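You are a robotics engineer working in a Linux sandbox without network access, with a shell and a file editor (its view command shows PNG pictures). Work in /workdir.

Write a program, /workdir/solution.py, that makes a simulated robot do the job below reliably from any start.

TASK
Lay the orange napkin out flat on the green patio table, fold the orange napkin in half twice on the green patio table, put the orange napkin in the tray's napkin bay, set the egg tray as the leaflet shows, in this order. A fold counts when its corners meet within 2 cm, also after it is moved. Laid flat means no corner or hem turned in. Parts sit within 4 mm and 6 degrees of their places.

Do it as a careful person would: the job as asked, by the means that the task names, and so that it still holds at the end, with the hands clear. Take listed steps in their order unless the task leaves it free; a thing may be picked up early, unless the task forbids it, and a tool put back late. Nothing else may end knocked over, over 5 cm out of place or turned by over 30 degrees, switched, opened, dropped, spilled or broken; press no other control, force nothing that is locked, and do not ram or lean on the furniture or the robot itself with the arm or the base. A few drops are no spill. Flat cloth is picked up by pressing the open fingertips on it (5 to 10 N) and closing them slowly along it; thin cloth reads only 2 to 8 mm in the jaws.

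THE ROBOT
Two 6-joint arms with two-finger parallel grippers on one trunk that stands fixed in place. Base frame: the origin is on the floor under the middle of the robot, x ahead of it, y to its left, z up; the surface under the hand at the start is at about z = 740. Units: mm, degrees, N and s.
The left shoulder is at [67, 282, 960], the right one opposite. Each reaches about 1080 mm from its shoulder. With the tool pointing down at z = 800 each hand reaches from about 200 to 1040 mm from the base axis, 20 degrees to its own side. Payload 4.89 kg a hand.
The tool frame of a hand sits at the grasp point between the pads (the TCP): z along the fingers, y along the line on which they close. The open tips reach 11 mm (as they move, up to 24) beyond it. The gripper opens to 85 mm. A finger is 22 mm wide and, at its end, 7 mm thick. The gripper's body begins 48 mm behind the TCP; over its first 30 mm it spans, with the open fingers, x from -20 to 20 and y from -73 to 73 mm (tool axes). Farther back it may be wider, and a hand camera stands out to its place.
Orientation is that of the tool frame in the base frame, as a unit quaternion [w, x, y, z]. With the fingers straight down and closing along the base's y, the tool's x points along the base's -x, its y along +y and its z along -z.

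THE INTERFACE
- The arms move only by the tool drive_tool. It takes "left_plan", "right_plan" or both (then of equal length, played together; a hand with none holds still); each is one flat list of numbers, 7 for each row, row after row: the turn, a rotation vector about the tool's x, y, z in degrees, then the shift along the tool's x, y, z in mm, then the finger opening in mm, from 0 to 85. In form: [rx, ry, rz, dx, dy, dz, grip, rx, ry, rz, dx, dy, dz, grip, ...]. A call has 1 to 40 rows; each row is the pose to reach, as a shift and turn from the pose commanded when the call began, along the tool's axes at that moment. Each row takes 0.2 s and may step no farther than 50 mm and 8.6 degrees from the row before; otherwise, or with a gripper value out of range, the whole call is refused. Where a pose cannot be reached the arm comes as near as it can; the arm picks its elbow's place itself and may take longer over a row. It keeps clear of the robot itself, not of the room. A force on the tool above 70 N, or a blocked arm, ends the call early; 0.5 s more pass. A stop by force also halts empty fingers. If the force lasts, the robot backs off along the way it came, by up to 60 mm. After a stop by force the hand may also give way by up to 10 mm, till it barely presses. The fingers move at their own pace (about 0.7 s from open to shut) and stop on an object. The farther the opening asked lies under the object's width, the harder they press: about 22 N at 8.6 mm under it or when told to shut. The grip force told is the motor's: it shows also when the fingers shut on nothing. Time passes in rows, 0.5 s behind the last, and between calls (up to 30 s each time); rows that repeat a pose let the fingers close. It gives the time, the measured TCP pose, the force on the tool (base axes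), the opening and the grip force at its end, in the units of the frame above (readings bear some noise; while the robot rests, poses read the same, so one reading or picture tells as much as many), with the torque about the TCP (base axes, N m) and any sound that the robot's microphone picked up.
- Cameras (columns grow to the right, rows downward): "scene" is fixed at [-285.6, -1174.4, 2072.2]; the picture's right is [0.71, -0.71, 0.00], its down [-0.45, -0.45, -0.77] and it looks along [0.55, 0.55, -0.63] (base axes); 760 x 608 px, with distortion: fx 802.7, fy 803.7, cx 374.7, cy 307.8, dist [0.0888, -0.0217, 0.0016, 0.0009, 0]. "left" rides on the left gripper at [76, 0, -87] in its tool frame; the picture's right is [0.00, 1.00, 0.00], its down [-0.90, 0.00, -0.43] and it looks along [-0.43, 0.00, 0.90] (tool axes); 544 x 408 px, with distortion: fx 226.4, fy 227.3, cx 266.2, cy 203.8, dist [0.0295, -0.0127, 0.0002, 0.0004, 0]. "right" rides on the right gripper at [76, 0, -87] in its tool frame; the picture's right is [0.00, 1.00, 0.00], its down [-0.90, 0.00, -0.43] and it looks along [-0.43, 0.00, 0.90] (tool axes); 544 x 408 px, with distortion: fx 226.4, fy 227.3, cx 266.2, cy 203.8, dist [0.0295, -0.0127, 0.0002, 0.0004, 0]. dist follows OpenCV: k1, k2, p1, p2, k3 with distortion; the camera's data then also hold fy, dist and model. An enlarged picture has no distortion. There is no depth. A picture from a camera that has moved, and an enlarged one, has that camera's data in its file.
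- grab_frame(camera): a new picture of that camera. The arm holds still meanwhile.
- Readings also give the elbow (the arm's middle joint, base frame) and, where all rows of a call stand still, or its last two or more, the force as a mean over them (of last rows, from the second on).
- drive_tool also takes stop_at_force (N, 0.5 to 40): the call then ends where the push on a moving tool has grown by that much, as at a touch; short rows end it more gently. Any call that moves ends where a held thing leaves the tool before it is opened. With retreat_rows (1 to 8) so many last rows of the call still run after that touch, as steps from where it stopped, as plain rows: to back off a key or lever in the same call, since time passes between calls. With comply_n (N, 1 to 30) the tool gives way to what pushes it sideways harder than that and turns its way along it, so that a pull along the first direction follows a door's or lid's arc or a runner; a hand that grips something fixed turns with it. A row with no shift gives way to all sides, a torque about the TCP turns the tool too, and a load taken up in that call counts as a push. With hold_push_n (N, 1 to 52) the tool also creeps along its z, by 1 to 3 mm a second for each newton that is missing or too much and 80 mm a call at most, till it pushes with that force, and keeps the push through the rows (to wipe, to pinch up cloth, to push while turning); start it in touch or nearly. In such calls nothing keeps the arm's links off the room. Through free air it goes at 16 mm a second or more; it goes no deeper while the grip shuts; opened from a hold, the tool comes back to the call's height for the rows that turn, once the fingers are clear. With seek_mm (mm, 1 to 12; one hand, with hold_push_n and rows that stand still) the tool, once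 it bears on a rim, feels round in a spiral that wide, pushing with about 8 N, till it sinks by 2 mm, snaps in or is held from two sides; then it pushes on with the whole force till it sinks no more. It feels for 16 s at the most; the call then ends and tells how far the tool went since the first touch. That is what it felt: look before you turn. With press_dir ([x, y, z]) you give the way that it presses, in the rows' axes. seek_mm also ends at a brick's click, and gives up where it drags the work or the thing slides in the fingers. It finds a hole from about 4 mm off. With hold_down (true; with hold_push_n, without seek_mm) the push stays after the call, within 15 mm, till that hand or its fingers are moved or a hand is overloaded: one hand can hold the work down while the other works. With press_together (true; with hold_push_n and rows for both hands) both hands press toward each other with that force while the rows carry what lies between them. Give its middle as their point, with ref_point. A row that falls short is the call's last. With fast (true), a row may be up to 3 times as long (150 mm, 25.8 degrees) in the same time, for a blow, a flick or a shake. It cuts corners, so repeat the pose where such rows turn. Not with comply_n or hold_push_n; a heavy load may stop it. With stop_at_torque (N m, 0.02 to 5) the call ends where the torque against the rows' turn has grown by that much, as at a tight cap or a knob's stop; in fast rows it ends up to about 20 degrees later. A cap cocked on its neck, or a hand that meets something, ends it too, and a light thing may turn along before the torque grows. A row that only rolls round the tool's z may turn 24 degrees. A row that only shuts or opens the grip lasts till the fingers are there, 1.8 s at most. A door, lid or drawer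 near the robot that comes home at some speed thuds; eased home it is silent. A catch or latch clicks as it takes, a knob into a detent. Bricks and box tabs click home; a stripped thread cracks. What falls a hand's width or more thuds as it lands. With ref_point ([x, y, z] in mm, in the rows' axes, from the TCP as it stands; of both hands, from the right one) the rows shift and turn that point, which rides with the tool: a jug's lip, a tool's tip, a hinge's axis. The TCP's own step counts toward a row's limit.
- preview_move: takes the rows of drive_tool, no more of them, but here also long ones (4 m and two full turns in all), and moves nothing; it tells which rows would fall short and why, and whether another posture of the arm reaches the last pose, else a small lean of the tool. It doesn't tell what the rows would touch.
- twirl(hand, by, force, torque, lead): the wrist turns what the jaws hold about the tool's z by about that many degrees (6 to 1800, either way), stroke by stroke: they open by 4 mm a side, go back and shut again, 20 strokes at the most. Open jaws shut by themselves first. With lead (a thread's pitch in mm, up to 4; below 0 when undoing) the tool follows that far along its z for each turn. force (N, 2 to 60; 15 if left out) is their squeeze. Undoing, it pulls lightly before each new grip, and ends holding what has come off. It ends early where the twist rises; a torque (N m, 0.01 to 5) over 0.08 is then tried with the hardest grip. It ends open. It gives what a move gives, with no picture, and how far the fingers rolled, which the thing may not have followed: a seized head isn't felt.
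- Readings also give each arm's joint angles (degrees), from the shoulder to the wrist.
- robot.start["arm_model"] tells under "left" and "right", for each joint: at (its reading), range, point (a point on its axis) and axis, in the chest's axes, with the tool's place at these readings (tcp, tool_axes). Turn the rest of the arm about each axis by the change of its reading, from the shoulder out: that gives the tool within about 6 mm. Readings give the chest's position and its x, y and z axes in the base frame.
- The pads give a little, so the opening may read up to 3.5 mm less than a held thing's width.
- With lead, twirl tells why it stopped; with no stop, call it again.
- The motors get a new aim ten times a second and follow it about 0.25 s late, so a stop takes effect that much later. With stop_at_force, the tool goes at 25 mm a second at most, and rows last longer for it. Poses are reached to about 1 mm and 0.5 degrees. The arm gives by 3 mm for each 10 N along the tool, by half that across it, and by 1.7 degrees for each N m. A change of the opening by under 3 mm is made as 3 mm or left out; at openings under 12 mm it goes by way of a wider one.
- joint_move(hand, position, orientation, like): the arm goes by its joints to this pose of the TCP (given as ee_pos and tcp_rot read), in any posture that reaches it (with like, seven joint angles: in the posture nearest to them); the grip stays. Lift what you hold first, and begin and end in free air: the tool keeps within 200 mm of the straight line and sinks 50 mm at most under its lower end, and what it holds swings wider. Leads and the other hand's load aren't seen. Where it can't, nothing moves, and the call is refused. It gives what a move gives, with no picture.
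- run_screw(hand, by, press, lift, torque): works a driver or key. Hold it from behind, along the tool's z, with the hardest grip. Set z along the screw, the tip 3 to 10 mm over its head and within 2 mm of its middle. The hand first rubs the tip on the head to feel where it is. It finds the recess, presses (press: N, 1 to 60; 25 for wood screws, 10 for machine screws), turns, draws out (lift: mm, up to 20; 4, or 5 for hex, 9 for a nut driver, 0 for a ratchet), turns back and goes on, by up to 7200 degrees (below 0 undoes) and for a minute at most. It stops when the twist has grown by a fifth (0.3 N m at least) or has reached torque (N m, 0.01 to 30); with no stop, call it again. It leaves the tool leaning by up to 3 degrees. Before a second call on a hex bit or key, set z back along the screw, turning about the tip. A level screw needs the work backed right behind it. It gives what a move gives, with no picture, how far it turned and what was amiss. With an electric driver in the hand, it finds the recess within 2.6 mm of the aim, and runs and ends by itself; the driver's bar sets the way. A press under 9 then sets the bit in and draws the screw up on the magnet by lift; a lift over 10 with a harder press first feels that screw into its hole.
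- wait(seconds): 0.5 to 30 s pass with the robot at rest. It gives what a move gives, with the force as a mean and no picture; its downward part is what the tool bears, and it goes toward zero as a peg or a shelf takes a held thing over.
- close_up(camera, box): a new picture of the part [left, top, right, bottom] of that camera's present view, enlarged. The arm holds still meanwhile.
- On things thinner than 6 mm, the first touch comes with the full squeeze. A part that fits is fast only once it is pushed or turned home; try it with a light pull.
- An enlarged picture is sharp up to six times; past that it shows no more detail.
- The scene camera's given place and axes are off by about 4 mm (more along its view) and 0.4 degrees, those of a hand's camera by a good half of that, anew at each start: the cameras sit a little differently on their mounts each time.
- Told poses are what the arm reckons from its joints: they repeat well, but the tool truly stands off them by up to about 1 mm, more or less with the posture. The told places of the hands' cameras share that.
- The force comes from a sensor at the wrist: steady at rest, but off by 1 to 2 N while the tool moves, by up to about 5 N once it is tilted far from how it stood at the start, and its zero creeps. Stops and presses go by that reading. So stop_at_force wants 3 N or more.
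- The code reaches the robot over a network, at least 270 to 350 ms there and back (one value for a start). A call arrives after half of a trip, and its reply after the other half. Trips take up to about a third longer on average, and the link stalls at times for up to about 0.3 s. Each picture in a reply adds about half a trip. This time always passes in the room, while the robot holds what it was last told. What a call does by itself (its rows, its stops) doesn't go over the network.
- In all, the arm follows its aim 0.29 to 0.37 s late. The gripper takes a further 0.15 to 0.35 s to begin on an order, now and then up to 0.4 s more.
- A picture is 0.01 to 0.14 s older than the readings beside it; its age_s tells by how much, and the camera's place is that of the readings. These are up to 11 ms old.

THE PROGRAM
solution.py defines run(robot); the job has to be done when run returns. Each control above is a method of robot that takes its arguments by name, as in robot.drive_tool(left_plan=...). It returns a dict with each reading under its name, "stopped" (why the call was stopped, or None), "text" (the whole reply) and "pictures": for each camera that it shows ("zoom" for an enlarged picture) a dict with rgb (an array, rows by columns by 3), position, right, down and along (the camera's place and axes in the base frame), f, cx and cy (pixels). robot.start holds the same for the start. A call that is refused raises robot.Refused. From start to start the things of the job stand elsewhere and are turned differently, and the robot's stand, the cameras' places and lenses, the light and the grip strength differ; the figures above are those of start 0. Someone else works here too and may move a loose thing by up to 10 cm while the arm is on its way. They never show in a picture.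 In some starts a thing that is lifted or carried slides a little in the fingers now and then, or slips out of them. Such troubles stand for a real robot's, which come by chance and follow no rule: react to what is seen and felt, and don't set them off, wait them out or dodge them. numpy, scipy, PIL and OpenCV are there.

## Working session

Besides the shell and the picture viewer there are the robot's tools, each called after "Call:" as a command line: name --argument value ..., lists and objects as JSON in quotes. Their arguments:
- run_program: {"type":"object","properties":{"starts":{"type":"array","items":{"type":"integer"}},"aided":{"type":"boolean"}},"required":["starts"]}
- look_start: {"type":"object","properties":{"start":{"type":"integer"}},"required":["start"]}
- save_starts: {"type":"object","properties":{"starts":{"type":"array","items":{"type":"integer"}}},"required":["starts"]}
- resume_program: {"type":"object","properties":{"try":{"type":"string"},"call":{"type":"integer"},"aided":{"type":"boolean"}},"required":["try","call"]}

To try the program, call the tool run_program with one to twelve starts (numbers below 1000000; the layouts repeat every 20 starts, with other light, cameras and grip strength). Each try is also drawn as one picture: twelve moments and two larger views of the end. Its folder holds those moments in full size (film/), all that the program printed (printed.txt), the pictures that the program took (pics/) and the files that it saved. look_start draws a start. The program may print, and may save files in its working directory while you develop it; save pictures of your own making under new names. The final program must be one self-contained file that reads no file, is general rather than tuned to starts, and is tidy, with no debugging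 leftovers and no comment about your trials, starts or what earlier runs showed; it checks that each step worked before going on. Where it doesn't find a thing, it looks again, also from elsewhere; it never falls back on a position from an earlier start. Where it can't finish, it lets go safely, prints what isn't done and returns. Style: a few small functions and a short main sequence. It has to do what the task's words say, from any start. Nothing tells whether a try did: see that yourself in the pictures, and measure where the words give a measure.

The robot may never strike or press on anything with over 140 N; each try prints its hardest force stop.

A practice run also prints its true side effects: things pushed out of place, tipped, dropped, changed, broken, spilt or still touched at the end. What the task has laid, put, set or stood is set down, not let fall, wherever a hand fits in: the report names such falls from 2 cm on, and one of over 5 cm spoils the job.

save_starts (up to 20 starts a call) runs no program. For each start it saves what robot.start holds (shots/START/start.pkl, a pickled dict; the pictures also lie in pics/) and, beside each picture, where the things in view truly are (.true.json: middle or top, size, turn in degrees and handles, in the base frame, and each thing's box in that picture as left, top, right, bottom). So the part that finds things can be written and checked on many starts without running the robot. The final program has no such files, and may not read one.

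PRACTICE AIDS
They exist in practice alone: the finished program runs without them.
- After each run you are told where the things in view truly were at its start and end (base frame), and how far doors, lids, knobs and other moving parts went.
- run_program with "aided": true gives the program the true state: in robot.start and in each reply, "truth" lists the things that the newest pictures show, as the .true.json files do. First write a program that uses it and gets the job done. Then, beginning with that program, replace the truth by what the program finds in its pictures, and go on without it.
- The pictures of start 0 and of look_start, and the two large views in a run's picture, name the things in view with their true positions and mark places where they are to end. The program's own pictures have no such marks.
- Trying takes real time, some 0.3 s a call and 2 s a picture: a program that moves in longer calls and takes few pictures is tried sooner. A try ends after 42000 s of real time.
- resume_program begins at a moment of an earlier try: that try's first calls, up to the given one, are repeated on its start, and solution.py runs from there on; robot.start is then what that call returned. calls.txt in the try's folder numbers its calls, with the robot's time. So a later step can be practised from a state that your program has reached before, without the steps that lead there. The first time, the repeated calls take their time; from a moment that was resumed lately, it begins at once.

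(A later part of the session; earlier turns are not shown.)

```bash
cd /workdir && cat src/d_fold.py src/f_main.py src/dev.py xlib3.py e18.py
```

```text
# ---------------------------------------------------------------- folding the napkin

SLACKS = (0, 0, 0.5, 1, 2, 3, 5, 8)  # by how much each attempt may miss a neat fold
ROLL = (1, 4)  # how far each fold's upper half creeps on as its crease settles
ROOM = 95.0  # two grips on the short edge have to be this far apart
WEDGED = 7.0  # jaws this far apart have cloth lying across them, and the lower layer loose


def see_corner(arms, site, hand, sheet, signs, inward=(0, 0)):
    """Where a corner of the sheet lies now, or None if the table is bare there and so far inward."""
    corner = sheet.corners[signs]
    low, high = corner + np.minimum(inward, 0) - 38, corner + np.maximum(inward, 0) + 38
    plan = Map(arms.picture(hand, box_points(low - 17, high + 17)), low, high)
    points = plan.xy[cloth_in(plan, site.tray)] @ sheet.axes.T * signs
    found = points[points.sum(1) > points.sum(1).max() - 30].max(0) * signs @ sheet.axes if len(points) > 200 else None
    log('   corner', hand, signs, len(points), None if found is None else (rnd(found), rnd(found - corner)))
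    return found


class Fold:
    """The bringing of the sheet's edge that faces along an axis onto the opposite one.
    Each hand has its side of that edge, how far from the corner it grips and lands, a yaw and a sideways lean."""

    def __init__(self, sheet, axis, deeper, plans):
        self.sheet, self.layers, self.normal = sheet, axis + 1, sheet.axes[axis]
        self.bite = (PINCHES[self.layers][0] + deeper) * self.normal
        self.starts, self.ends, self.grips, self.targets, self.splay = {}, {}, {}, {}, {}
        for hand, (side, grips, lands, yaw, splay) in plans.items():
            self.starts[hand], self.ends[hand] = ((side, end) if axis else (end, side) for end in (1, -1))
            self.grips[hand] = (*sheet.spot(self.starts[hand], axis, grips), closing_yaw(self.normal, yaw))
            self.targets[hand] = sheet.spot(self.ends[hand], axis, lands)[0] + self.bite + ROLL[axis] * self.normal
            self.splay[hand] = splay * sheet.axes[1 - axis]

    def pose(self, hand, degrees, lean=0):
        """A hand's pose so far along the arc, its fingers leaning more and more with the cloth."""
        point, normal, yaw = self.grips[hand]
        start, end = point - self.bite, self.targets[hand]
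        cos, sin = direction(degrees)
        height = 7 + (6 + 4.5 * self.layers) * degrees / 180 + 0.22 * dist(start, end) * (1 - abs(cos) + sin)
        tip = at((start + end) / 2 + cos * (start - end) / 2, TABLE_Z + height)
        return by_tip(tip, leaning(yaw, self.splay[hand] + lean * np.clip((degrees - 45) / 105, 0, 1) * normal))

    def follow(self, lead):
        """Let the other hand land where it keeps its distance from this one, so that no layer is pulled out of a grip."""
        other = OTHER[lead]
        span = dist(self.grips[lead][0], self.grips[other][0]) - 1
        self.targets[other] = self.targets[lead] + span * unit(self.targets[other] - self.targets[lead])

    def swing(self, arms, first, last):
        """Go along the arc. Gives whether both hands still hold the cloth."""
        leans = {h: next((lean for lean in (36, 30, 24) if spare_reach(h, *self.pose(h, 180, lean)[:2]) < CRAMPED), 18) for h in HANDS}
        steps = np.linspace(first, last, abs(last - first) // 15 + 1)[1:]
        arms.move(*({h: self.pose(h, degrees, leans[h]) for h in HANDS} for degrees in steps), step=20)
        return all(map(arms.holds, HANDS))

    def turn_over(self, arms, site, lead=None):
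        """Lift the pinched edge and put it back if a layer stays behind; else lay it on the corners where they lie by then."""
        if lead:
            self.follow(lead)
        behind = (see_corner(arms, site, h, self.sheet, self.starts[h], (45, -6) if h == lead else (0, 0)) for h in HANDS)
        if not self.swing(arms, 0, 45) or any(corner is not None for corner in behind):
            self.swing(arms, 15, 0)
            return
        if self.swing(arms, 45, 135):
            for hand, signs in self.ends.items():
                corner = see_corner(arms, site, hand, self.sheet, signs)
                if corner is not None and dist(corner, self.sheet.corners[signs]) < 30:
                    self.targets[hand] += corner - self.sheet.corners[signs]
            if lead:
                self.follow(lead)
            self.swing(arms, 135, 180)
        slip_off(arms, HANDS, 40, 0)


def slip_off(arms, hands, opening, rise):
    """Open the leaning hands, shifted toward the upper finger by the rise, and draw them off the cloth along their length."""
    def path(hand):
        closing, along = arms.rotation(hand).apply([[0, 1, 0], [0, 0, 1]])
        opened = arms.position(hand) + rise * np.sign(closing[2]) * closing
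        return [opened] * 2 + [opened - 30 * along + height * UP for height in (-5, 35, 85)]
    paths = {h: path(h) for h in hands}
    arms.move({h: (paths[h][0], None, opening) for h in hands}, rest=3)
    arms.move(*({h: (paths[h][k], None, None) for h in hands} for k in range(1, 5)), step=20)


def first_fold(arms, site, sheet, deeper):
    """Bring the far hem onto the near one."""
    fold = Fold(sheet, 0, deeper, {h: (SIDE[h], INSET + 2, INSET - 1, -90 * SIDE[h], 0) for h in HANDS})
    if pinch(arms, fold.grips, 1, deeper):
        fold.turn_over(arms, site)


def second_fold(arms, site, sheet, deeper):
    """Bring the left end onto the right one. The hand at the near corner leans back to make room for the other."""
    near = RIGHT if sheet.middle[1] > 105 else LEFT
    far = OTHER[near]
    fold = Fold(sheet, 1, deeper, {near: (-1, 24, 29, 0, 31), far: (1, 24, 20, 0, 0)})
    arms.go(far, *park_pose(far))
    if pinch(arms, {near: fold.grips[near]}, 2, deeper) and arms.width(near) < WEDGED:
        arms.move({near: (arms.position(near) + 6 * UP, None, None)}, {near: fold.pose(near, 3)})
        arms.go(far, *pinning(fold.grips[far], 30, 0, 38, 130))
        corner, (point, *rest) = see_corner(arms, site, far, sheet, (1, 1)), fold.grips[far]
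        point = point if corner is None else point + corner - sheet.corners[1, 1]
        fold.grips[far] = point + max(0, ROOM - (point - fold.grips[near][0]) @ sheet.axes[0]) * sheet.axes[0], *rest
        if pinch(arms, {far: fold.grips[far]}, 2, deeper):
            fold.turn_over(arms, site, near)


def carry_to_bay(arms, site, sheet):
    """Take the folded napkin by its closed corner and draw it over the tray's rim into the bay, so low that its layers stay put."""
    def pose(xy, height, lean, course):
        return {LEFT: by_tip(at(xy, TABLE_Z + height), tool(course - 90, lean, course + 180))}
    point, out = sheet.tip((1, 1))
    if not pinch(arms, {LEFT: (point, out, closing_yaw(out, -45))}, 4):
        return
    start, end, course = arms.position(LEFT)[:2], site.tray.spot((122, 57)), heading(site.tray.axes[0]) + 52
    rim, *last = (end - back * direction(course) for back in (240, 170, 90, 35))
    path = [(start + 30 * unit(rim - start), 50, 20, 60), ((start + rim) / 2 + [0, 30], 60, 20, 75), (rim, 65, 20, 60)]
    path = path * (dist(start, end) > 290) + [stop for stop in zip(last, (75, 65, 40), (20, 20, 25), [course] * 3)
                                              if dist(stop[0], end) < dist(start, end) - 20]
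    arms.move(pose(start, max(25, arms.position(LEFT)[2] - TABLE_Z), 5, heading(out)), *(pose(*stop) for stop in path), pose(end, 22, 25, course), step=19)
    slip_off(arms, [LEFT], 28, 7)


def see_bay(arms, site):
    """The sheet as it shows from above the bay, or from above its lane if it isn't there. Notes anew where the tray is."""
    low, high = site.tray.bay - 250, site.tray.bay + 150
    arms.bring(LEFT, look_pose(arms, LEFT, at(site.tray.bay - [25, 0], TRAY_FLOOR_Z), 420))
    view = arms.picture(LEFT, box_points(low, high))
    site.tray = tray_in(view) or site.tray
    sheet = napkin_in(Map(view, low, high, TRAY_FLOOR_Z + 2), site.tray)
    return sheet if sheet and (sheet.outline > low + 4).all() else see_napkin(arms, site)


def smooth_fold(arms, sheet, axis):
    """Stroke the corners that a fold has brought on top outward."""
    corners = {RIGHT: (-1, -1)} if axis else {h: (-1, SIDE[h]) for h in HANDS}
    stroke(arms, {h: sheet.spot(signs, axis, 15) for h, signs in corners.items()}, 74)
    if axis:
        stroke(arms, {RIGHT: sheet.tip((-1, -1))})
    else:
        stroke(arms, {LEFT: sheet.spot((-1, 1), 0, HALF)}, 74)


def try_fold(arms, site, sheet, axis):
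    """Make a fold, again and with another bite if the sheet was left as it lay. Gives the sheet as it then lies."""
    size = sheet.size
    for deeper in (0, 5, 0, 3, 7):
        (second_fold if axis else first_fold)(arms, site, sheet, deeper)
        let_go(arms, site)
        sheet = see_napkin(arms, site)
        if sheet.measures((HALF, HALF if axis else NAPKIN), 30):
            smooth_fold(arms, sheet, axis)
            return see_napkin(arms, site)
        if not sheet.measures(size, 30):
            break
        stroke(arms, {LEFT: sheet.spot((-1, 1), 1)} if axis else {h: sheet.spot((1, SIDE[h]), 0, 13) for h in HANDS})
        sheet = see_napkin(arms, site)
        if not sheet.neat(axis, 6):
            break
    return sheet


def in_bay(site, sheet):
    return np.abs((sheet.outline - site.tray.bay) @ site.tray.axes.T).max() < BAY_HALF + 3


def try_bay(arms, site, sheet):
    """Put the folded napkin into the bay, again if it is left on the way. Gives the sheet as it then lies."""
    for _ in range(4):
        carry_to_bay(arms, site, sheet)
        let_go(arms, site)
        sheet = see_bay(arms, site)
        if in_bay(site, sheet) or not sheet.measures((HALF, HALF), 16):
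            break
    return sheet


def stow_napkin(arms, site):
    """Lay the napkin flat, fold it twice and put it into the bay. Where a step turns out badly, unfold it and begin anew."""
    hint = None
    for slack in SLACKS:
        sheet = try_fold(arms, site, flatten(arms, site, hint), 0)
        if sheet.neat(1, slack):
            sheet = try_fold(arms, site, sheet, 1)
        if sheet.neat(2, slack):
            sheet = try_bay(arms, site, sheet)
        if sheet.neat(2, slack + 2) and in_bay(site, sheet):
            return
        hint = unfold(arms, site, sheet) if slack < SLACKS[-1] and sheet.area < 0.6 * NAPKIN ** 2 else None
    raise Unfinished("the napkin is not folded and in its bay")


# ---------------------------------------------------------------- the job

def leave(arms, site):
    """Set down whatever is still held and take the hands away."""
    for hand in HANDS:
        if arms.holds(hand) and arms.width(hand) > 10:
            arms.go(hand, at(arms.position(hand), TABLE_Z + 20), step=4, stop_at_force=3)
            withdraw(arms, hand, arms.width(hand) + 15)
    if site:
        let_go(arms, site)
    arms.move({h: park_pose(h) for h in HANDS})


def run(robot):
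    arms, site = Arms(robot), None
    try:
        site = Site(arms)
        calibrate_left(arms, site)
        clear_lane(arms, site)
        stow_napkin(arms, site)
        set_tray(arms, site)
    except (Unfinished, robot.Refused) as trouble:
        print("Not finished:", trouble)
    leave(arms, site)


# ================= DEV
import time as _t, pickle as _pk
_LOG = open('log.txt', 'a')
def log(*a): print(*a, file=_LOG, flush=True)
def truth(rep, name): return [t for t in rep.get('truth', []) if t['name'] == name]
def rnd(v, n=0): return np.round(np.array(v, float), n).tolist() if n else np.round(np.array(v, float)).astype(int).tolist()
class Spy:
    def __init__(s, r):
        s.r = r; s.start = dict(r.start); s.Refused = r.Refused; s.n = 0; s.limit = 1e9; s.t0 = _t.time(); s.last_truth = r.start; s.now = r.start
        if 'left_ee_pos' not in s.start: s.start.update({k: v for k, v in s.wait(seconds=0.5).items() if k != 'pictures'})
        if not all(c in (s.start.get('pictures') or {}) for c in ('left', 'right', 'scene')):
            pics = {}; tr = []
            for c in ('left', 'right', 'scene'):
                rep = s.grab_frame(camera=c); pics[c] = rep['pictures'][c]; tr += rep.get('truth') or []
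            s.start['pictures'] = pics; s.start['truth'] = tr
    def __getattr__(s, name):
        def call(**kw):
            if _t.time() - s.t0 > s.limit: s.limit = 1e9; raise Unfinished('dev time limit')
            rep = getattr(s.r, name)(**kw); s.n += 1
            import sys
            f = sys._getframe(1); names = []
            while f and len(names) < 2:
                if f.f_code.co_name not in ('play', 'move', 'go', 'picture', 'wrap', '<lambda>'): names.append(f.f_code.co_name)
                f = f.f_back
            if 'time' in rep:
                s.now = rep
                hs = [h for h in HANDS if h + '_plan' in kw] or HANDS
                log(f"#{s.n} {names[0]} t={rep['time']} r={_t.time()-s.t0:.0f}", *[f"{h[0].upper()}{rnd(rep[h+'_ee_pos'],1)} F{rnd(rep[h+'_contact_force'],1)} w{rep[h+'_width']} g{rep[h+'_grasp_force']}" for h in hs], ('STOP ' + rep['stopped'][:100].replace('the force on the tool changed by as much as was asked','touch').split('; the comm')[0].split('; the c')[0]) if rep['stopped'] else '',
                    *([str(rnd(truth(rep, 'orange napkin')[0]['own_corners']))] if truth(rep, 'orange napkin') and names[0] not in ('bring', 'release', 'withdraw', 'pick', 'carry', 'lower', 'seat', 'see_lean') else []), *([f"M{rnd(rep[h+'_moment'],2)}" for h in hs] if names[0] == 'pinch' else []),
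                    *[l[:200] for l in rep['text'].split('\n') if not any(l.startswith(k) for k in ('time', 'left_', 'right_', 'chest', 'left joints', 'right joints', 'stopped'))])
            else:
                nap = truth(rep, 'orange napkin'); s.last_truth = rep
                log(f"#{s.n} {names[0]} {name}", *([rnd(nap[0]['own_corners']), nap[0]['lies_open'], nap[0]['top_z']] if nap else []))
                for k, p in rep['pictures'].items():
                    near = [(t['name'], rnd(t['centre']), t.get('tilt'), t.get('yaw')) for t in rep.get('truth') or [] if 'tilt' in t and dist(t['centre'], p['position']) < 60]
                    if near and p['position'][2] < 1050: log('   TRUE', *near)
                    d = {a: b for a, b in p.items() if a != 'rgb'}; d['truth'] = rep.get('truth'); d['who'] = names; d['green'] = table_colour(s.start['pictures'][kw['camera']]['rgb']) if 'green' not in s.start and kw['camera'] in (s.start.get('pictures') or {}) else None; d['cam'] = kw.get('camera'); d['tcp'] = {h: (s.now[h + '_ee_pos'], s.now[h + '_tcp_rot']) for h in HANDS}
                    d['png'] = cv2.imencode('.png', np.ascontiguousarray(p['rgb'][..., ::-1]))[1].tobytes()
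                    _pk.dump(d, open(f'v{s.n:03d}.pkl', 'wb'))
            return rep
        return call
def true_T(rep):
    for name, key, off in (('green patio table', 'top', (0, 0)), ('egg tray', 'centre', (-142, 338)), ("tray's napkin bay", 'top', (-81, 338))):
        if truth(rep, name): return np.array([*(np.array(truth(rep, name)[0][key][:2]) - off), 740.0])
class XSite:
    def __init__(s,T): s.front,s.lane=T[0]-355,T[1]+10; s.spread=np.array([.88*s.front+246,s.lane]); s.tray=Tray(np.array(T)+[-142,338],0,(0,0)); s.things=[]
def SNAP(arms): pass
def begin(robot,T,err=None):
    robot=Spy(robot); arms=Arms(robot); site=XSite(T)
    for h,e in (err or {}).items(): arms.mount_error[h]=tool(90).inv().apply(at(np.array(e)/2,0))
    return robot,arms,site
def corners(arms):
    return np.array(truth(arms.robot.now,'orange napkin')[0]['own_corners'],float)
def spread(arms,tag=''):
    c=corners(arms); d=c[:,None]-c[None]
    print(tag,str(rnd(c)).replace(' ',''),'xy',round(np.linalg.norm(d[...,:2],axis=2).max()),'3d',round(np.linalg.norm(d,axis=2).max()),'top',truth(arms.robot.now,'orange napkin')[0]['top_z'])
def ridge(arms,hand,xy,yaw,opening=30,push=7):
    def pose(w,z): return by_tip(at(xy,TABLE_Z+z),tool(yaw),w,w)
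    arms.move({hand:pose(opening,130)},{hand:pose(opening,36)}); arms.go(hand,*pose(opening,-6),step=4,stop_at_force=3.5)
    fl=arms.position(hand)[2]-pose(opening,0)[0][2]
    arms.play({hand:[pose(w,fl) for w in [opening]*3+[*np.linspace(opening,0,9)[1:],0]]},hold_push_n=push)
    arms.move({hand:(arms.position(hand)+.5*UP,None,None)},rest=2)
def side_shot(arms,hand,point,yaw,lean=45,d=170,half=45):
    lean=min(lean,60)
    rotation=tool(yaw,lean-25,yaw); m=arms.mount[hand]
    arms.bring(hand,(point-rotation.apply(m['position']+d*unit(m['along']-.25*m['down'])),rotation,OPEN))
    return arms.picture(hand,box_points(point[:2]-half,point[:2]+half,point[2]))
def hang_fold(arms,site,sheet):
    ax,ay=sheet.axes; near=RIGHT if sheet.middle[1]>105 else LEFT; far=OTHER[near]
    pn=(sheet.corners[-1,-1]+sheet.corners[-1,1])/2; pf=(sheet.corners[1,-1]+sheet.corners[1,1])/2
    yaw=closing_yaw(ax,90); arms.go(far,*park_pose(far))
    pinch(arms,{near:(pn,-ax,yaw)},2)
    tn=pn+32*ax; tf=pf-17*ax
    def N(dy,z,lean=0): return by_tip(at(tn+dy*ay,TABLE_Z+z),leaning(yaw,45*ax-lean*ay))
    def F(dy,z,lean=0): return by_tip(at(tf+dy*ay,TABLE_Z+z),leaning(closing_yaw(ay,0),-lean*ay))
    arms.move({near:(arms.position(near)+7*UP,None,None)},{near:N(0,12)})
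    ridge(arms,far,tf,closing_yaw(ay,0))
    P=lambda *a:{near:N(*a),far:F(*a)}
    arms.move(P(0,30),P(0,185),step=15,rest=2); arms.robot.grab_frame(camera='scene')
    arms.move(P(-130,185),step=20,rest=3)
    arms.move(P(-95,150),P(-40,110,8),P(20,62,20),P(65,28,30),P(85,14,30),step=15)
    arms.robot.grab_frame(camera='scene')
    arms.move({h:(None,None,24) for h in HANDS},rest=2)
    arms.move(*({h:(arms.position(h)-d*arms.rotation(h).apply(UP)+z*UP,None,None) for h in HANDS} for d,z in((30,0),(60,50))),step=20)
def carry2(arms,site,point,normal,lead,back,yaw0,hang,deeper=0):
    """grip, turn so that `normal` becomes heading `lead`, lay into the bay; back = napkin middle from the grip point, in (normal, across) axes"""
    yaw=closing_yaw(normal,yaw0); h0=heading(normal); out=direction(lead); turn=wrapped(lead-h0)
    pinch(arms,{LEFT:(point,normal,yaw)},4,deeper); spread(arms,'pinched w%s'%arms.width(LEFT))
    start=arms.position(LEFT)[:2]; end=site.tray.bay-back[0]*out-back[1]*across(out)-(flap(4)+deeper-4)*out
    def pose(xy,z,lean,f=1): return {LEFT:by_tip(at(xy,TABLE_Z+z),tool(yaw+f*turn,lean,h0+f*turn+180))}
    far=end-(hang+110)*out
    arms.move(pose(start,30,5,0),pose(start+15*normal,hang*.6,15,0),pose(start+15*normal,hang+25,15,.1),pose(far,hang+25,15),step=20,rest=3); spread(arms,'hanging')
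    arms.move(*(pose(end-b*out,z,l) for b,z,l in((hang+70,hang-10,15),(hang*.75,hang*.62,15),(70,65,22),(35,36,25),(0,22,25))),step=18); spread(arms,'laid')
    slip_off(arms,[LEFT],28)
def after(arms,site):
    let_go(arms,site); see_bay(arms,site.tray); spread(arms,'BAY')
def touch(arms,hand,pose,push):
    """pose(z) -> lower till touch; gives floor offset"""
    arms.go(hand,*pose(-6),step=4,stop_at_force=3)
    return arms.position(hand)[2]-pose(0)[0][2]
def wipe(arms,hand,c,out,side,floor,yaw):
    P=lambda d,z:{hand:by_tip(at(c-d*out+12*side,floor+z),tool(yaw),0)}
    arms.move(P(60,90),P(60,18)); arms.move(P(52,11),P(30,8),P(14,7),step=6); arms.move(P(14,60),rest=2)
def nudge(arms,hand,p,shift,floor,yaw,push=4):
    P=lambda xy,z:by_tip(at(xy,floor+z),tool(yaw),0)
    arms.move({hand:P(p,70)},{hand:P(p,16)}); fl=touch(arms,hand,lambda z:P(p,z),push)
    n=int(np.linalg.norm(shift)/3)+1
    arms.play({hand:[P(p+shift*k/n,fl) for k in [0,*range(n+1),n]]},hold_push_n=push)
    arms.move({hand:P(p+shift,60)},rest=2); log('floor',fl)
def iron(arms,hand,c,out,side,floor,yaw,w=34,close=20,inset=7,push=6):
    P=lambda d,z,g:by_tip(at(c-(inset+d+w-g/2)*out+11*side,floor+z),tool(yaw),g,g)
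    arms.move({hand:P(40,90,w)},{hand:P(40,18,w)}); arms.move({hand:P(34,11,w)},{hand:P(15,8,w)},{hand:P(0,7,w)},step=6)
    fl=touch(arms,hand,lambda z:P(0,z,w),push)
    gs=[w]*3+[*np.linspace(w,w-close,6)[1:]]+[w-close]*3
    arms.play({hand:[P(0,fl,g) for g in gs]},hold_push_n=push); arms.picture(hand,box_points(c-40,c+60,floor+8))
    fl=arms.position(hand)[2]-P(0,0,w-close)[0][2]
    arms.play({hand:[P(0,fl,g) for g in [*np.linspace(w-close,w,6)[1:]]+[w]*3]},hold_push_n=push)
    arms.move({hand:P(0,60,w)},rest=2)
def press(arms,hand,xy,yaw,w,floor=TABLE_Z,push=12):
    P=lambda z:by_tip(at(xy,floor+z),tool(yaw),w,w)
    arms.move({hand:P(70)},{hand:P(22)}); arms.go(hand,*P(-4),step=4,stop_at_force=push); log('pressed to',round(arms.position(hand)[2]-P(0)[0][2],1))
    arms.move({hand:P(50)})
def corner_drag(arms,site,s,H=60,deeper=4,lean=20,h0=45):
    n=unit(s.axes.sum(0)); yaw=closing_yaw(n,-45)
    pinch(arms,{LEFT:(s.corners[1,1]-5*n,n,yaw)},4,deeper); spread(arms,'pinched w%s'%arms.width(LEFT))
    d=unit(site.tray.axes.sum(0)); start=arms.position(LEFT)[:2]; end=site.tray.bay+(111-flap(4)-deeper)*d+3*across(-d)
    def pose(xy,z,l,h): return {LEFT:by_tip(at(xy,TABLE_Z+z),tool(h-90,l,h+180))}
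    e=direction(52); A=end-240*e
    arms.move(pose(start,25,5,heading(n)),pose(start+30*direction(80),H-10,lean,60),pose((start+A)/2+[0,30],H,lean,75),pose(A,H+5,lean,60),step=20); spread(arms,'at rim w%s'%arms.width(LEFT))
    arms.move(pose(end-170*e,H+15,lean,52),pose(end-90*e,H+5,lean,52),pose(end-35*e,40,25,52),pose(end,22,25,52),step=18); spread(arms,'laid')
    slip_off(arms,[LEFT],28)
def run(robot):
    robot=Spy(robot); arms=Arms(robot); site=None
    try:
        site=Site(arms); calibrate_left(arms,site); clear_lane(arms,site)
        robot.limit=9000
        stow_napkin(arms,site); robot.limit=1e9; print('napkin done',robot.n)

    except Unfinished as e: log('UNFINISHED',e); print(e)
    robot.limit=1e9; leave(arms,site)
```

```bash
cd /workdir; cat src/b_site.py; cat kin.py fake.py k3.py
```

```text
# ---------------------------------------------------------------- the table and the tray

TRAY_HALF, BAY_HALF = np.array([173.0, 112.0]), 103.0
TRAY_RIM_Z, INSERT_Z, TRAY_FLOOR_Z = 766.0, 758.0, 746.0
LOOK_Z = 890.0
COLOURS = {  # the height at which a colour mostly shows, the least width of a part of it, and its test
    "blue": (782, 26, lambda m: m.blue - m.red > 0.25),
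    "pale": (776, 24, lambda m: (m.red > 0.08) & (m.red < 0.33) & (m.blue > 0.0) & (m.light > -0.03)),
    "dark": (786, 14, lambda m: (m.red > 0.09) & (m.red < 0.3) & (m.blue > 0.06) & (m.light < -0.08)),
    "ochre": (768, 26, lambda m: (m.red - m.blue > 0.4) & (m.red < 0.6) & (m.blue < -0.12)
              | (m.red > 0.12) & (m.red < 0.4) & (m.blue < -0.02) & (m.light > 0.12) | (m.red > 0.3) & (m.light < -0.9)),
}


class Tray:
    """The tray's middle and axes: the first points from the holes to the bay, the second to the left."""

    def __init__(self, point, turn, offset):
        self.axes = np.array([direction(turn), direction(turn + 90)])
        self.middle = point - np.asarray(offset) @ self.axes
        self.bay = self.spot((61, 0))

    def spot(self, offset):
        return self.middle + np.asarray(offset) @ self.axes

    def covers(self, xy, margin=0):
        return (np.abs((xy - self.middle) @ self.axes.T) < TRAY_HALF + margin).all(-1)


class Thing:
    """Something small that stands about, as far as an overview tells."""

    def __init__(self, colour, xy):
        self.colour, self.xy, self.floor, self.top = colour, xy, TABLE_Z, TABLE_Z + 57
        self.kind, self.placed, self.likeness = None, False, {}


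class Site:
    """What is known of the table: its front edge, the tray, the lane and the spot for the napkin, and the things beside it."""

    def __init__(self, arms):
        self.things = []
        self.tray, self.front = find_tray(arms)
        self.lane = self.tray.middle[1] - 328
        self.spread = np.array([0.88 * self.front + 246, self.lane])

    def survey(self, arms, hand, shift=(0, 0)):
        """Look over one hand's part of the table and note anew what stands there."""
        low, high = np.array([[-20, -640], [520, 230]] if hand == RIGHT else [[-20, -330], [520, 600]]) + [self.front, self.lane]
        target = np.array([self.front + 225, self.lane + (-260 if hand == RIGHT else 160)]) + shift
        arms.bring(hand, look_pose(arms, hand, at(target, TABLE_Z), 560))
        self.note(arms.picture(hand, box_points((low[0], target[1] - 340), (high[0], target[1] + 340))), low, high)

    def note(self, view, low, high):
        self.things = [thing for thing in self.things if thing.placed]
        self.ground = Map(view, low, high, cell=2.0)
        free = morph(self.ground.table, cv2.MORPH_CLOSE, 5)
        for thing, outline in things_in(view, low, high, self.tray):
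            if all(dist(thing.xy, other.xy) > 30 for other in self.things if other.placed):
                self.things.append(thing)
                free |= morph(self.ground.filled(outline), cv2.MORPH_DILATE, 13) & ~self.tray.covers(self.ground.xy)
        self.distance = 2 * cv2.distanceTransform(np.pad(morph(free, cv2.MORPH_CLOSE, 5), 1).astype(np.uint8), cv2.DIST_L2, 5)[1:-1, 1:-1]

    def room(self, xy, but=None):
        """How far a point of the table is from whatever else is there."""
        row, column = np.clip((xy - self.ground.low) / 2, 0, np.array(self.distance.shape) - 1).astype(int)
        return min([self.distance[row, column]] + [dist(xy, thing.xy) - 24 for thing in self.things if thing is not but])

    def highest(self, xy, but):
        """The top of the highest thing near a point."""
        return max([TRAY_RIM_Z] + [thing.top for thing in self.things if thing is not but and dist(xy, thing.xy) < 95])

    def free_spot(self, thing, near, room, allowed):
        """The allowed spot with so much room that lies nearest to a point; failing that, a tighter one."""
        spots = [xy for xy in self.ground.xy[::7, ::7].reshape(-1, 2) if allowed(xy)]
        if not spots:
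            raise Unfinished("there is no room on the table")
        return min(spots, key=lambda xy: dist(xy, near) + 25 * max(0, room - self.room(xy, thing)))


def things_in(view, low, high, tray):
    """The small coloured things that a view shows on the table or in the tray, each with its outline on the table."""
    for colour, (z, least, test) in COLOURS.items():
        plan = Map(view, low, high, z, 1.5)
        over_table, bare = onto(view, at(plan.xy, z), TABLE_Z)[..., 0] > low[0] + 26, plan.table | (plan.red - plan.blue > 0.85) & (colour != "ochre")
        for outline in plan.pieces(morph(test(plan), cv2.MORPH_OPEN, 5), least):
            middle, short, long, _ = box_of(outline)
            if long > 85 or short < least or not low[0] + 32 < middle[0] < high[0] - 42:
                continue
            inside = plan.filled(outline)
            ring = morph(inside, cv2.MORPH_DILATE, 15) & ~morph(inside, cv2.MORPH_DILATE, 7) & over_table
            if bare[ring].sum() > max(0.45 * ring.sum(), 100) or (tray.covers(middle, -10) and colour != "ochre"):
                thing, hollow = Thing(colour, middle), (plan.light[inside] < -0.7).mean()
                thing.likeness = {"egg": short - 37, "salt": 37 - short, "honey": hollow - 0.05, "lid": 0.05 - hollow}
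                yield thing, onto(view, at(outline, z), TABLE_Z)


def tray_in(view):
    """The tray, found by its dark insert, or None."""
    plan = Map(view, (200, -150), (1100, 750), INSERT_Z, 1.5)
    insert = morph((plan.red > 0.28) & (plan.blue > -0.07) & (plan.light < 0.05), cv2.MORPH_OPEN, 3)
    for outline in plan.blobs(morph(insert, cv2.MORPH_CLOSE, 3), 11000):
        middle, short, long, turn = box_of(outline)
        if abs(short - 122) < 22 and abs(long - 206) < 22:
            return Tray(middle, turn % 180 - 90, (-103, 0))
    return None


def find_tray(arms):
    """The tray, from afar and then from near by, and the x of the table's front edge."""
    for target in ((530, 320), (700, 320), (480, 200), (620, 480)):
        arms.bring(LEFT, look_pose(arms, LEFT, at(target, TABLE_Z), 580))
        tray = tray_in(arms.picture(LEFT))
        if tray:
            arms.go(LEFT, *look_pose(arms, LEFT, at(tray.spot((-130, 0)), TABLE_Z), 360))
            view = arms.picture(LEFT)
            tray = tray_in(view) or tray
            ground = Map(view, tray.middle - [400, 330], tray.middle - [150, 120])
            rows = morph(ground.table, cv2.MORPH_CLOSE, 9).mean(1) > 0.3
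            return tray, ground.xy[np.flatnonzero(~rows).max(initial=0), 0, 0] + 4
    raise Unfinished("the tray is not to be seen")


def look_down(arms, hand, xy, yaw):
    """An enlarged picture from straight above a point, or from as nearly above it as the arm reaches."""
    rotation = tool(yaw)
    position = at(xy - rotation.apply(arms.mount[hand]["position"] - arms.mount_error[hand])[:2], LOOK_Z)
    while spare_reach(hand, position) < 12:
        position -= 10 * at(unit((position - arm_base(hand))[:2]), 0)
    arms.bring(hand, (position, rotation, None if arms.holds(hand) else OPEN))
    return arms.picture(hand, box_points(xy - 55, xy + 55, TABLE_Z + 35))


def calibrate(arms, hand, measure):
    """Measure one spot with the hand turned both ways: half the difference is the camera's offset on its mount."""
    first, second = measure(90), measure(-90)
    if first is None or second is None or dist(first, second) > 16:
        return False
    arms.mount_error[hand] += tool(90).inv().apply(at((first - second) / 2, 0))
    return True
import pickle, sys
exec(open('/workdir/src/a_base.py').read())
AM=pickle.load(open('/workdir/shots/0/start.pkl','rb'))['arm_model']
J=[0,1,3,4,5,6]
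def fk(hand,q):
    m=AM[hand]; R=np.eye(3); t=np.zeros(3); pts=[]; axs=[]
    for k,j in enumerate(J):
        p=np.array(m['point'][j])+[0,0,960]; a=unit(m['axis'][j])
        pts.append(R@p+t); axs.append(R@a)
        r=Rotation.from_rotvec(a*math.radians(q[k]-m['at'][j])).as_matrix()
        t=R@(p-r@p)+t; R=R@r
    return R@(np.array(m['tcp'])+[0,0,960])+t, R@np.array(m['tool_axes']).T, pts, axs
def ik(hand,pos,rot,q=None):
    q=np.array([AM[hand]['at'][j] for j in J]) if q is None else np.array(q)
    G=rot.as_matrix()
    for _ in range(60):
        p,R,pts,axs=fk(hand,q)
        e=np.r_[pos-p,300*Rotation.from_matrix(G@R.T).as_rotvec()]
        if np.linalg.norm(e)<0.3: break
        Jm=np.array([np.r_[np.cross(a,p-c),300*a] for a,c in zip(axs,pts)]).T
        d=np.degrees(np.linalg.solve(Jm.T@Jm+25*np.eye(6),Jm.T@e)); q=q+d*min(1,15/np.abs(d).max())
        q=np.clip(q,[AM[hand]['range'][j][0] for j in J],[AM[hand]['range'][j][1] for j in J])
    return q,np.linalg.norm(e)
def capsules(hand,q):
    p,R,pts,axs=fk(hand,q); inw=unit(pts[4]-pts[3]); x,y,z=R.T
    f=unit(pts[5]-pts[4])
    return [(pts[1],pts[2]+131*inw,56),(pts[2],pts[2]+131*inw,62),(pts[2],pts[3],45),(pts[3]-20*inw,pts[4],42),(pts[4]-20*f,pts[5],42),(pts[5]-20*z,p-115*z,42),
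            (p-70*z-42*y,p-70*z+42*y,24),(p-50*z,p+12*z,13),(p-100*z+76*x,p-100*z+30*x,30)]
def clearance(ql,qr):
    def samp(c): return np.array([[*(a+s*(b-a)),r] for a,b,r in c for s in np.linspace(0,1,12)])
    A,B=samp(capsules(LEFT,ql)),samp(capsules(RIGHT,qr))
    D=np.linalg.norm(A[:,None,:3]-B[None,:,:3],axis=2)-A[:,None,3]-B[None,:,3]
    i,j=np.unravel_index(D.argmin(),D.shape); return D.min(),i//12,j//12
TS=[(830,20),(730,-80),(680,120),(780,20),(830,70),(880,-80),(780,120),(830,120),(680,70),(780,-30),(730,70),(730,-30),(880,120),(680,-80)]
"""kinematic fake robot: IK error and arm clearance along what the program commands"""
exec(open('/workdir/kin.py').read())
def log(*a): pass
def rnd(v,n=0): return np.round(np.array(v,float),n).tolist()
def SNAP(a): pass
for n in ('b_site','c_cloth','d_fold','e_parts'): exec(open(f'/workdir/src/{n}.py').read())
ST=pickle.load(open('/workdir/shots/0/start.pkl','rb'))
class Fake:
    def __init__(s):
        s.start=dict(ST); s.r=dict(ST); s.q={h:None for h in HANDS}; s.worst={}
        s.pose={h:(np.array(ST[h+'_ee_pos']),Rotation.from_quat(np.roll(ST[h+'_tcp_rot'],-1))) for h in HANDS}
        for h in HANDS: s.q[h]=ik(h,*s.pose[h])[0]
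    def drive_tool(s,**k):
        f=sys._getframe(1)
        while f.f_code.co_name in ('play','move','go','bring'): f=f.f_back
        name=f.f_code.co_name+('/'+f.f_back.f_code.co_name if f.f_code.co_name in("pinch","slip_off","touch_down") else ''); base=dict(s.pose); plans={h:np.reshape(k[h+'_plan'],(-1,7)) for h in HANDS if h+'_plan' in k}
        for h,p in plans.items():
            d=np.diff(np.vstack([np.zeros(7),p]),axis=0); assert np.linalg.norm(d[:,3:6],axis=1).max()<50,name
            rs=[Rotation.identity()]+[Rotation.from_rotvec(r,degrees=True) for r in p[:,:3]]; assert max((a.inv()*b).magnitude() for a,b in zip(rs,rs[1:]))<math.radians(8.6),name
        for i in range(len(next(iter(plans.values())))):
            w=s.worst.setdefault(name,[0,999,0,None]); stop=False
            for h,p in plans.items():
                pos,rot=base[h][0]+base[h][1].apply(p[i,3:6]),base[h][1]*Rotation.from_rotvec(p[i,:3],degrees=True)
                if 'stop_at_force' in k and pos[2]<764.5: pos[2]=764.5
                s.pose[h]=(pos,rot); q,e=ik(h,pos,rot,s.q[h]); sp=spare_reach(h,pos,rot); q=s.q[h] if e>20 else q; e=max(-sp+8,sp-650,e if 10<sp<640 else 0); w[2]=max(w[2],np.abs(q-s.q[h]).max()); s.q[h]=q
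                if e>w[0]: w[0]=e; w[3]=(h[0],rnd(pos),rnd(q))
                s.r[h+'_ee_pos']=pos; s.r[h+'_tcp_rot']=np.roll(rot.as_quat(),1); s.r[h+"_width"]=max(p[i,6],2.0*("stroke" not in name)); s.r[h+"_grasp_force"]=5.0
            w[1]=min(w[1],clearance(s.q[LEFT],s.q[RIGHT])[0])
        s.r['stopped']=None; return dict(s.r)
class FSite:
    def __init__(s,T): s.front,s.lane=T[0]-355,T[1]+10; s.spread=np.array([.88*s.front+246,s.lane]); s.tray=Tray(np.array(T)+[-142,338],0,(0,0))
def poly(*p):
    p=np.array(p,float); return np.vstack([np.linspace(a,b,100,endpoint=False) for a,b in zip(p,np.roll(p,-1,0))])
def rect(x0,x1,y0,y1): return poly((x0,y0),(x1,y0),(x1,y1),(x0,y1))
def report(T,r,lim=25):
    print(T,*[f"\n    {k}: err {v[0]:.0f} {v[3] if v[0]>1.5 else ''} clear {v[1]:.0f} dq {v[2]:.0f}" for k,v in r.worst.items() if v[0]>1.5 or v[1]<lim or v[2]>22])
exec(open('/workdir/fake.py').read())
exec(open('/workdir/vw.py').read().replace("exec(open('/workdir/src/a_base.py').read())",""))
def see_corner(*a): return None
def sh(run,n):
    v=loadv(f'runs/{run}/v{n:03d}.pkl'); return napkin_in(Map(v,(200,-500),(1100,600)),s.tray)
s=FSite((830,70)); r=Fake(); a=Arms(r); a.move({h:park_pose(h) for h in HANDS})
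seq=[sh('031_start9',n) for n in (139,139,145,164,177,177,177,215,215,215,215,215,215)]
def see_napkin(a,s): return seq.pop(0)
x=smooth(a,s,see_napkin(a,s)); print(x.neat(0))
x=try_fold(a,s,x,0); print(x.neat(1))
x=try_fold(a,s,x,1); print(x.neat(2),len(seq))
try: print(unfold(a,s,x))
except Exception as e: import traceback; traceback.print_exc()
report((830,70),r)
```

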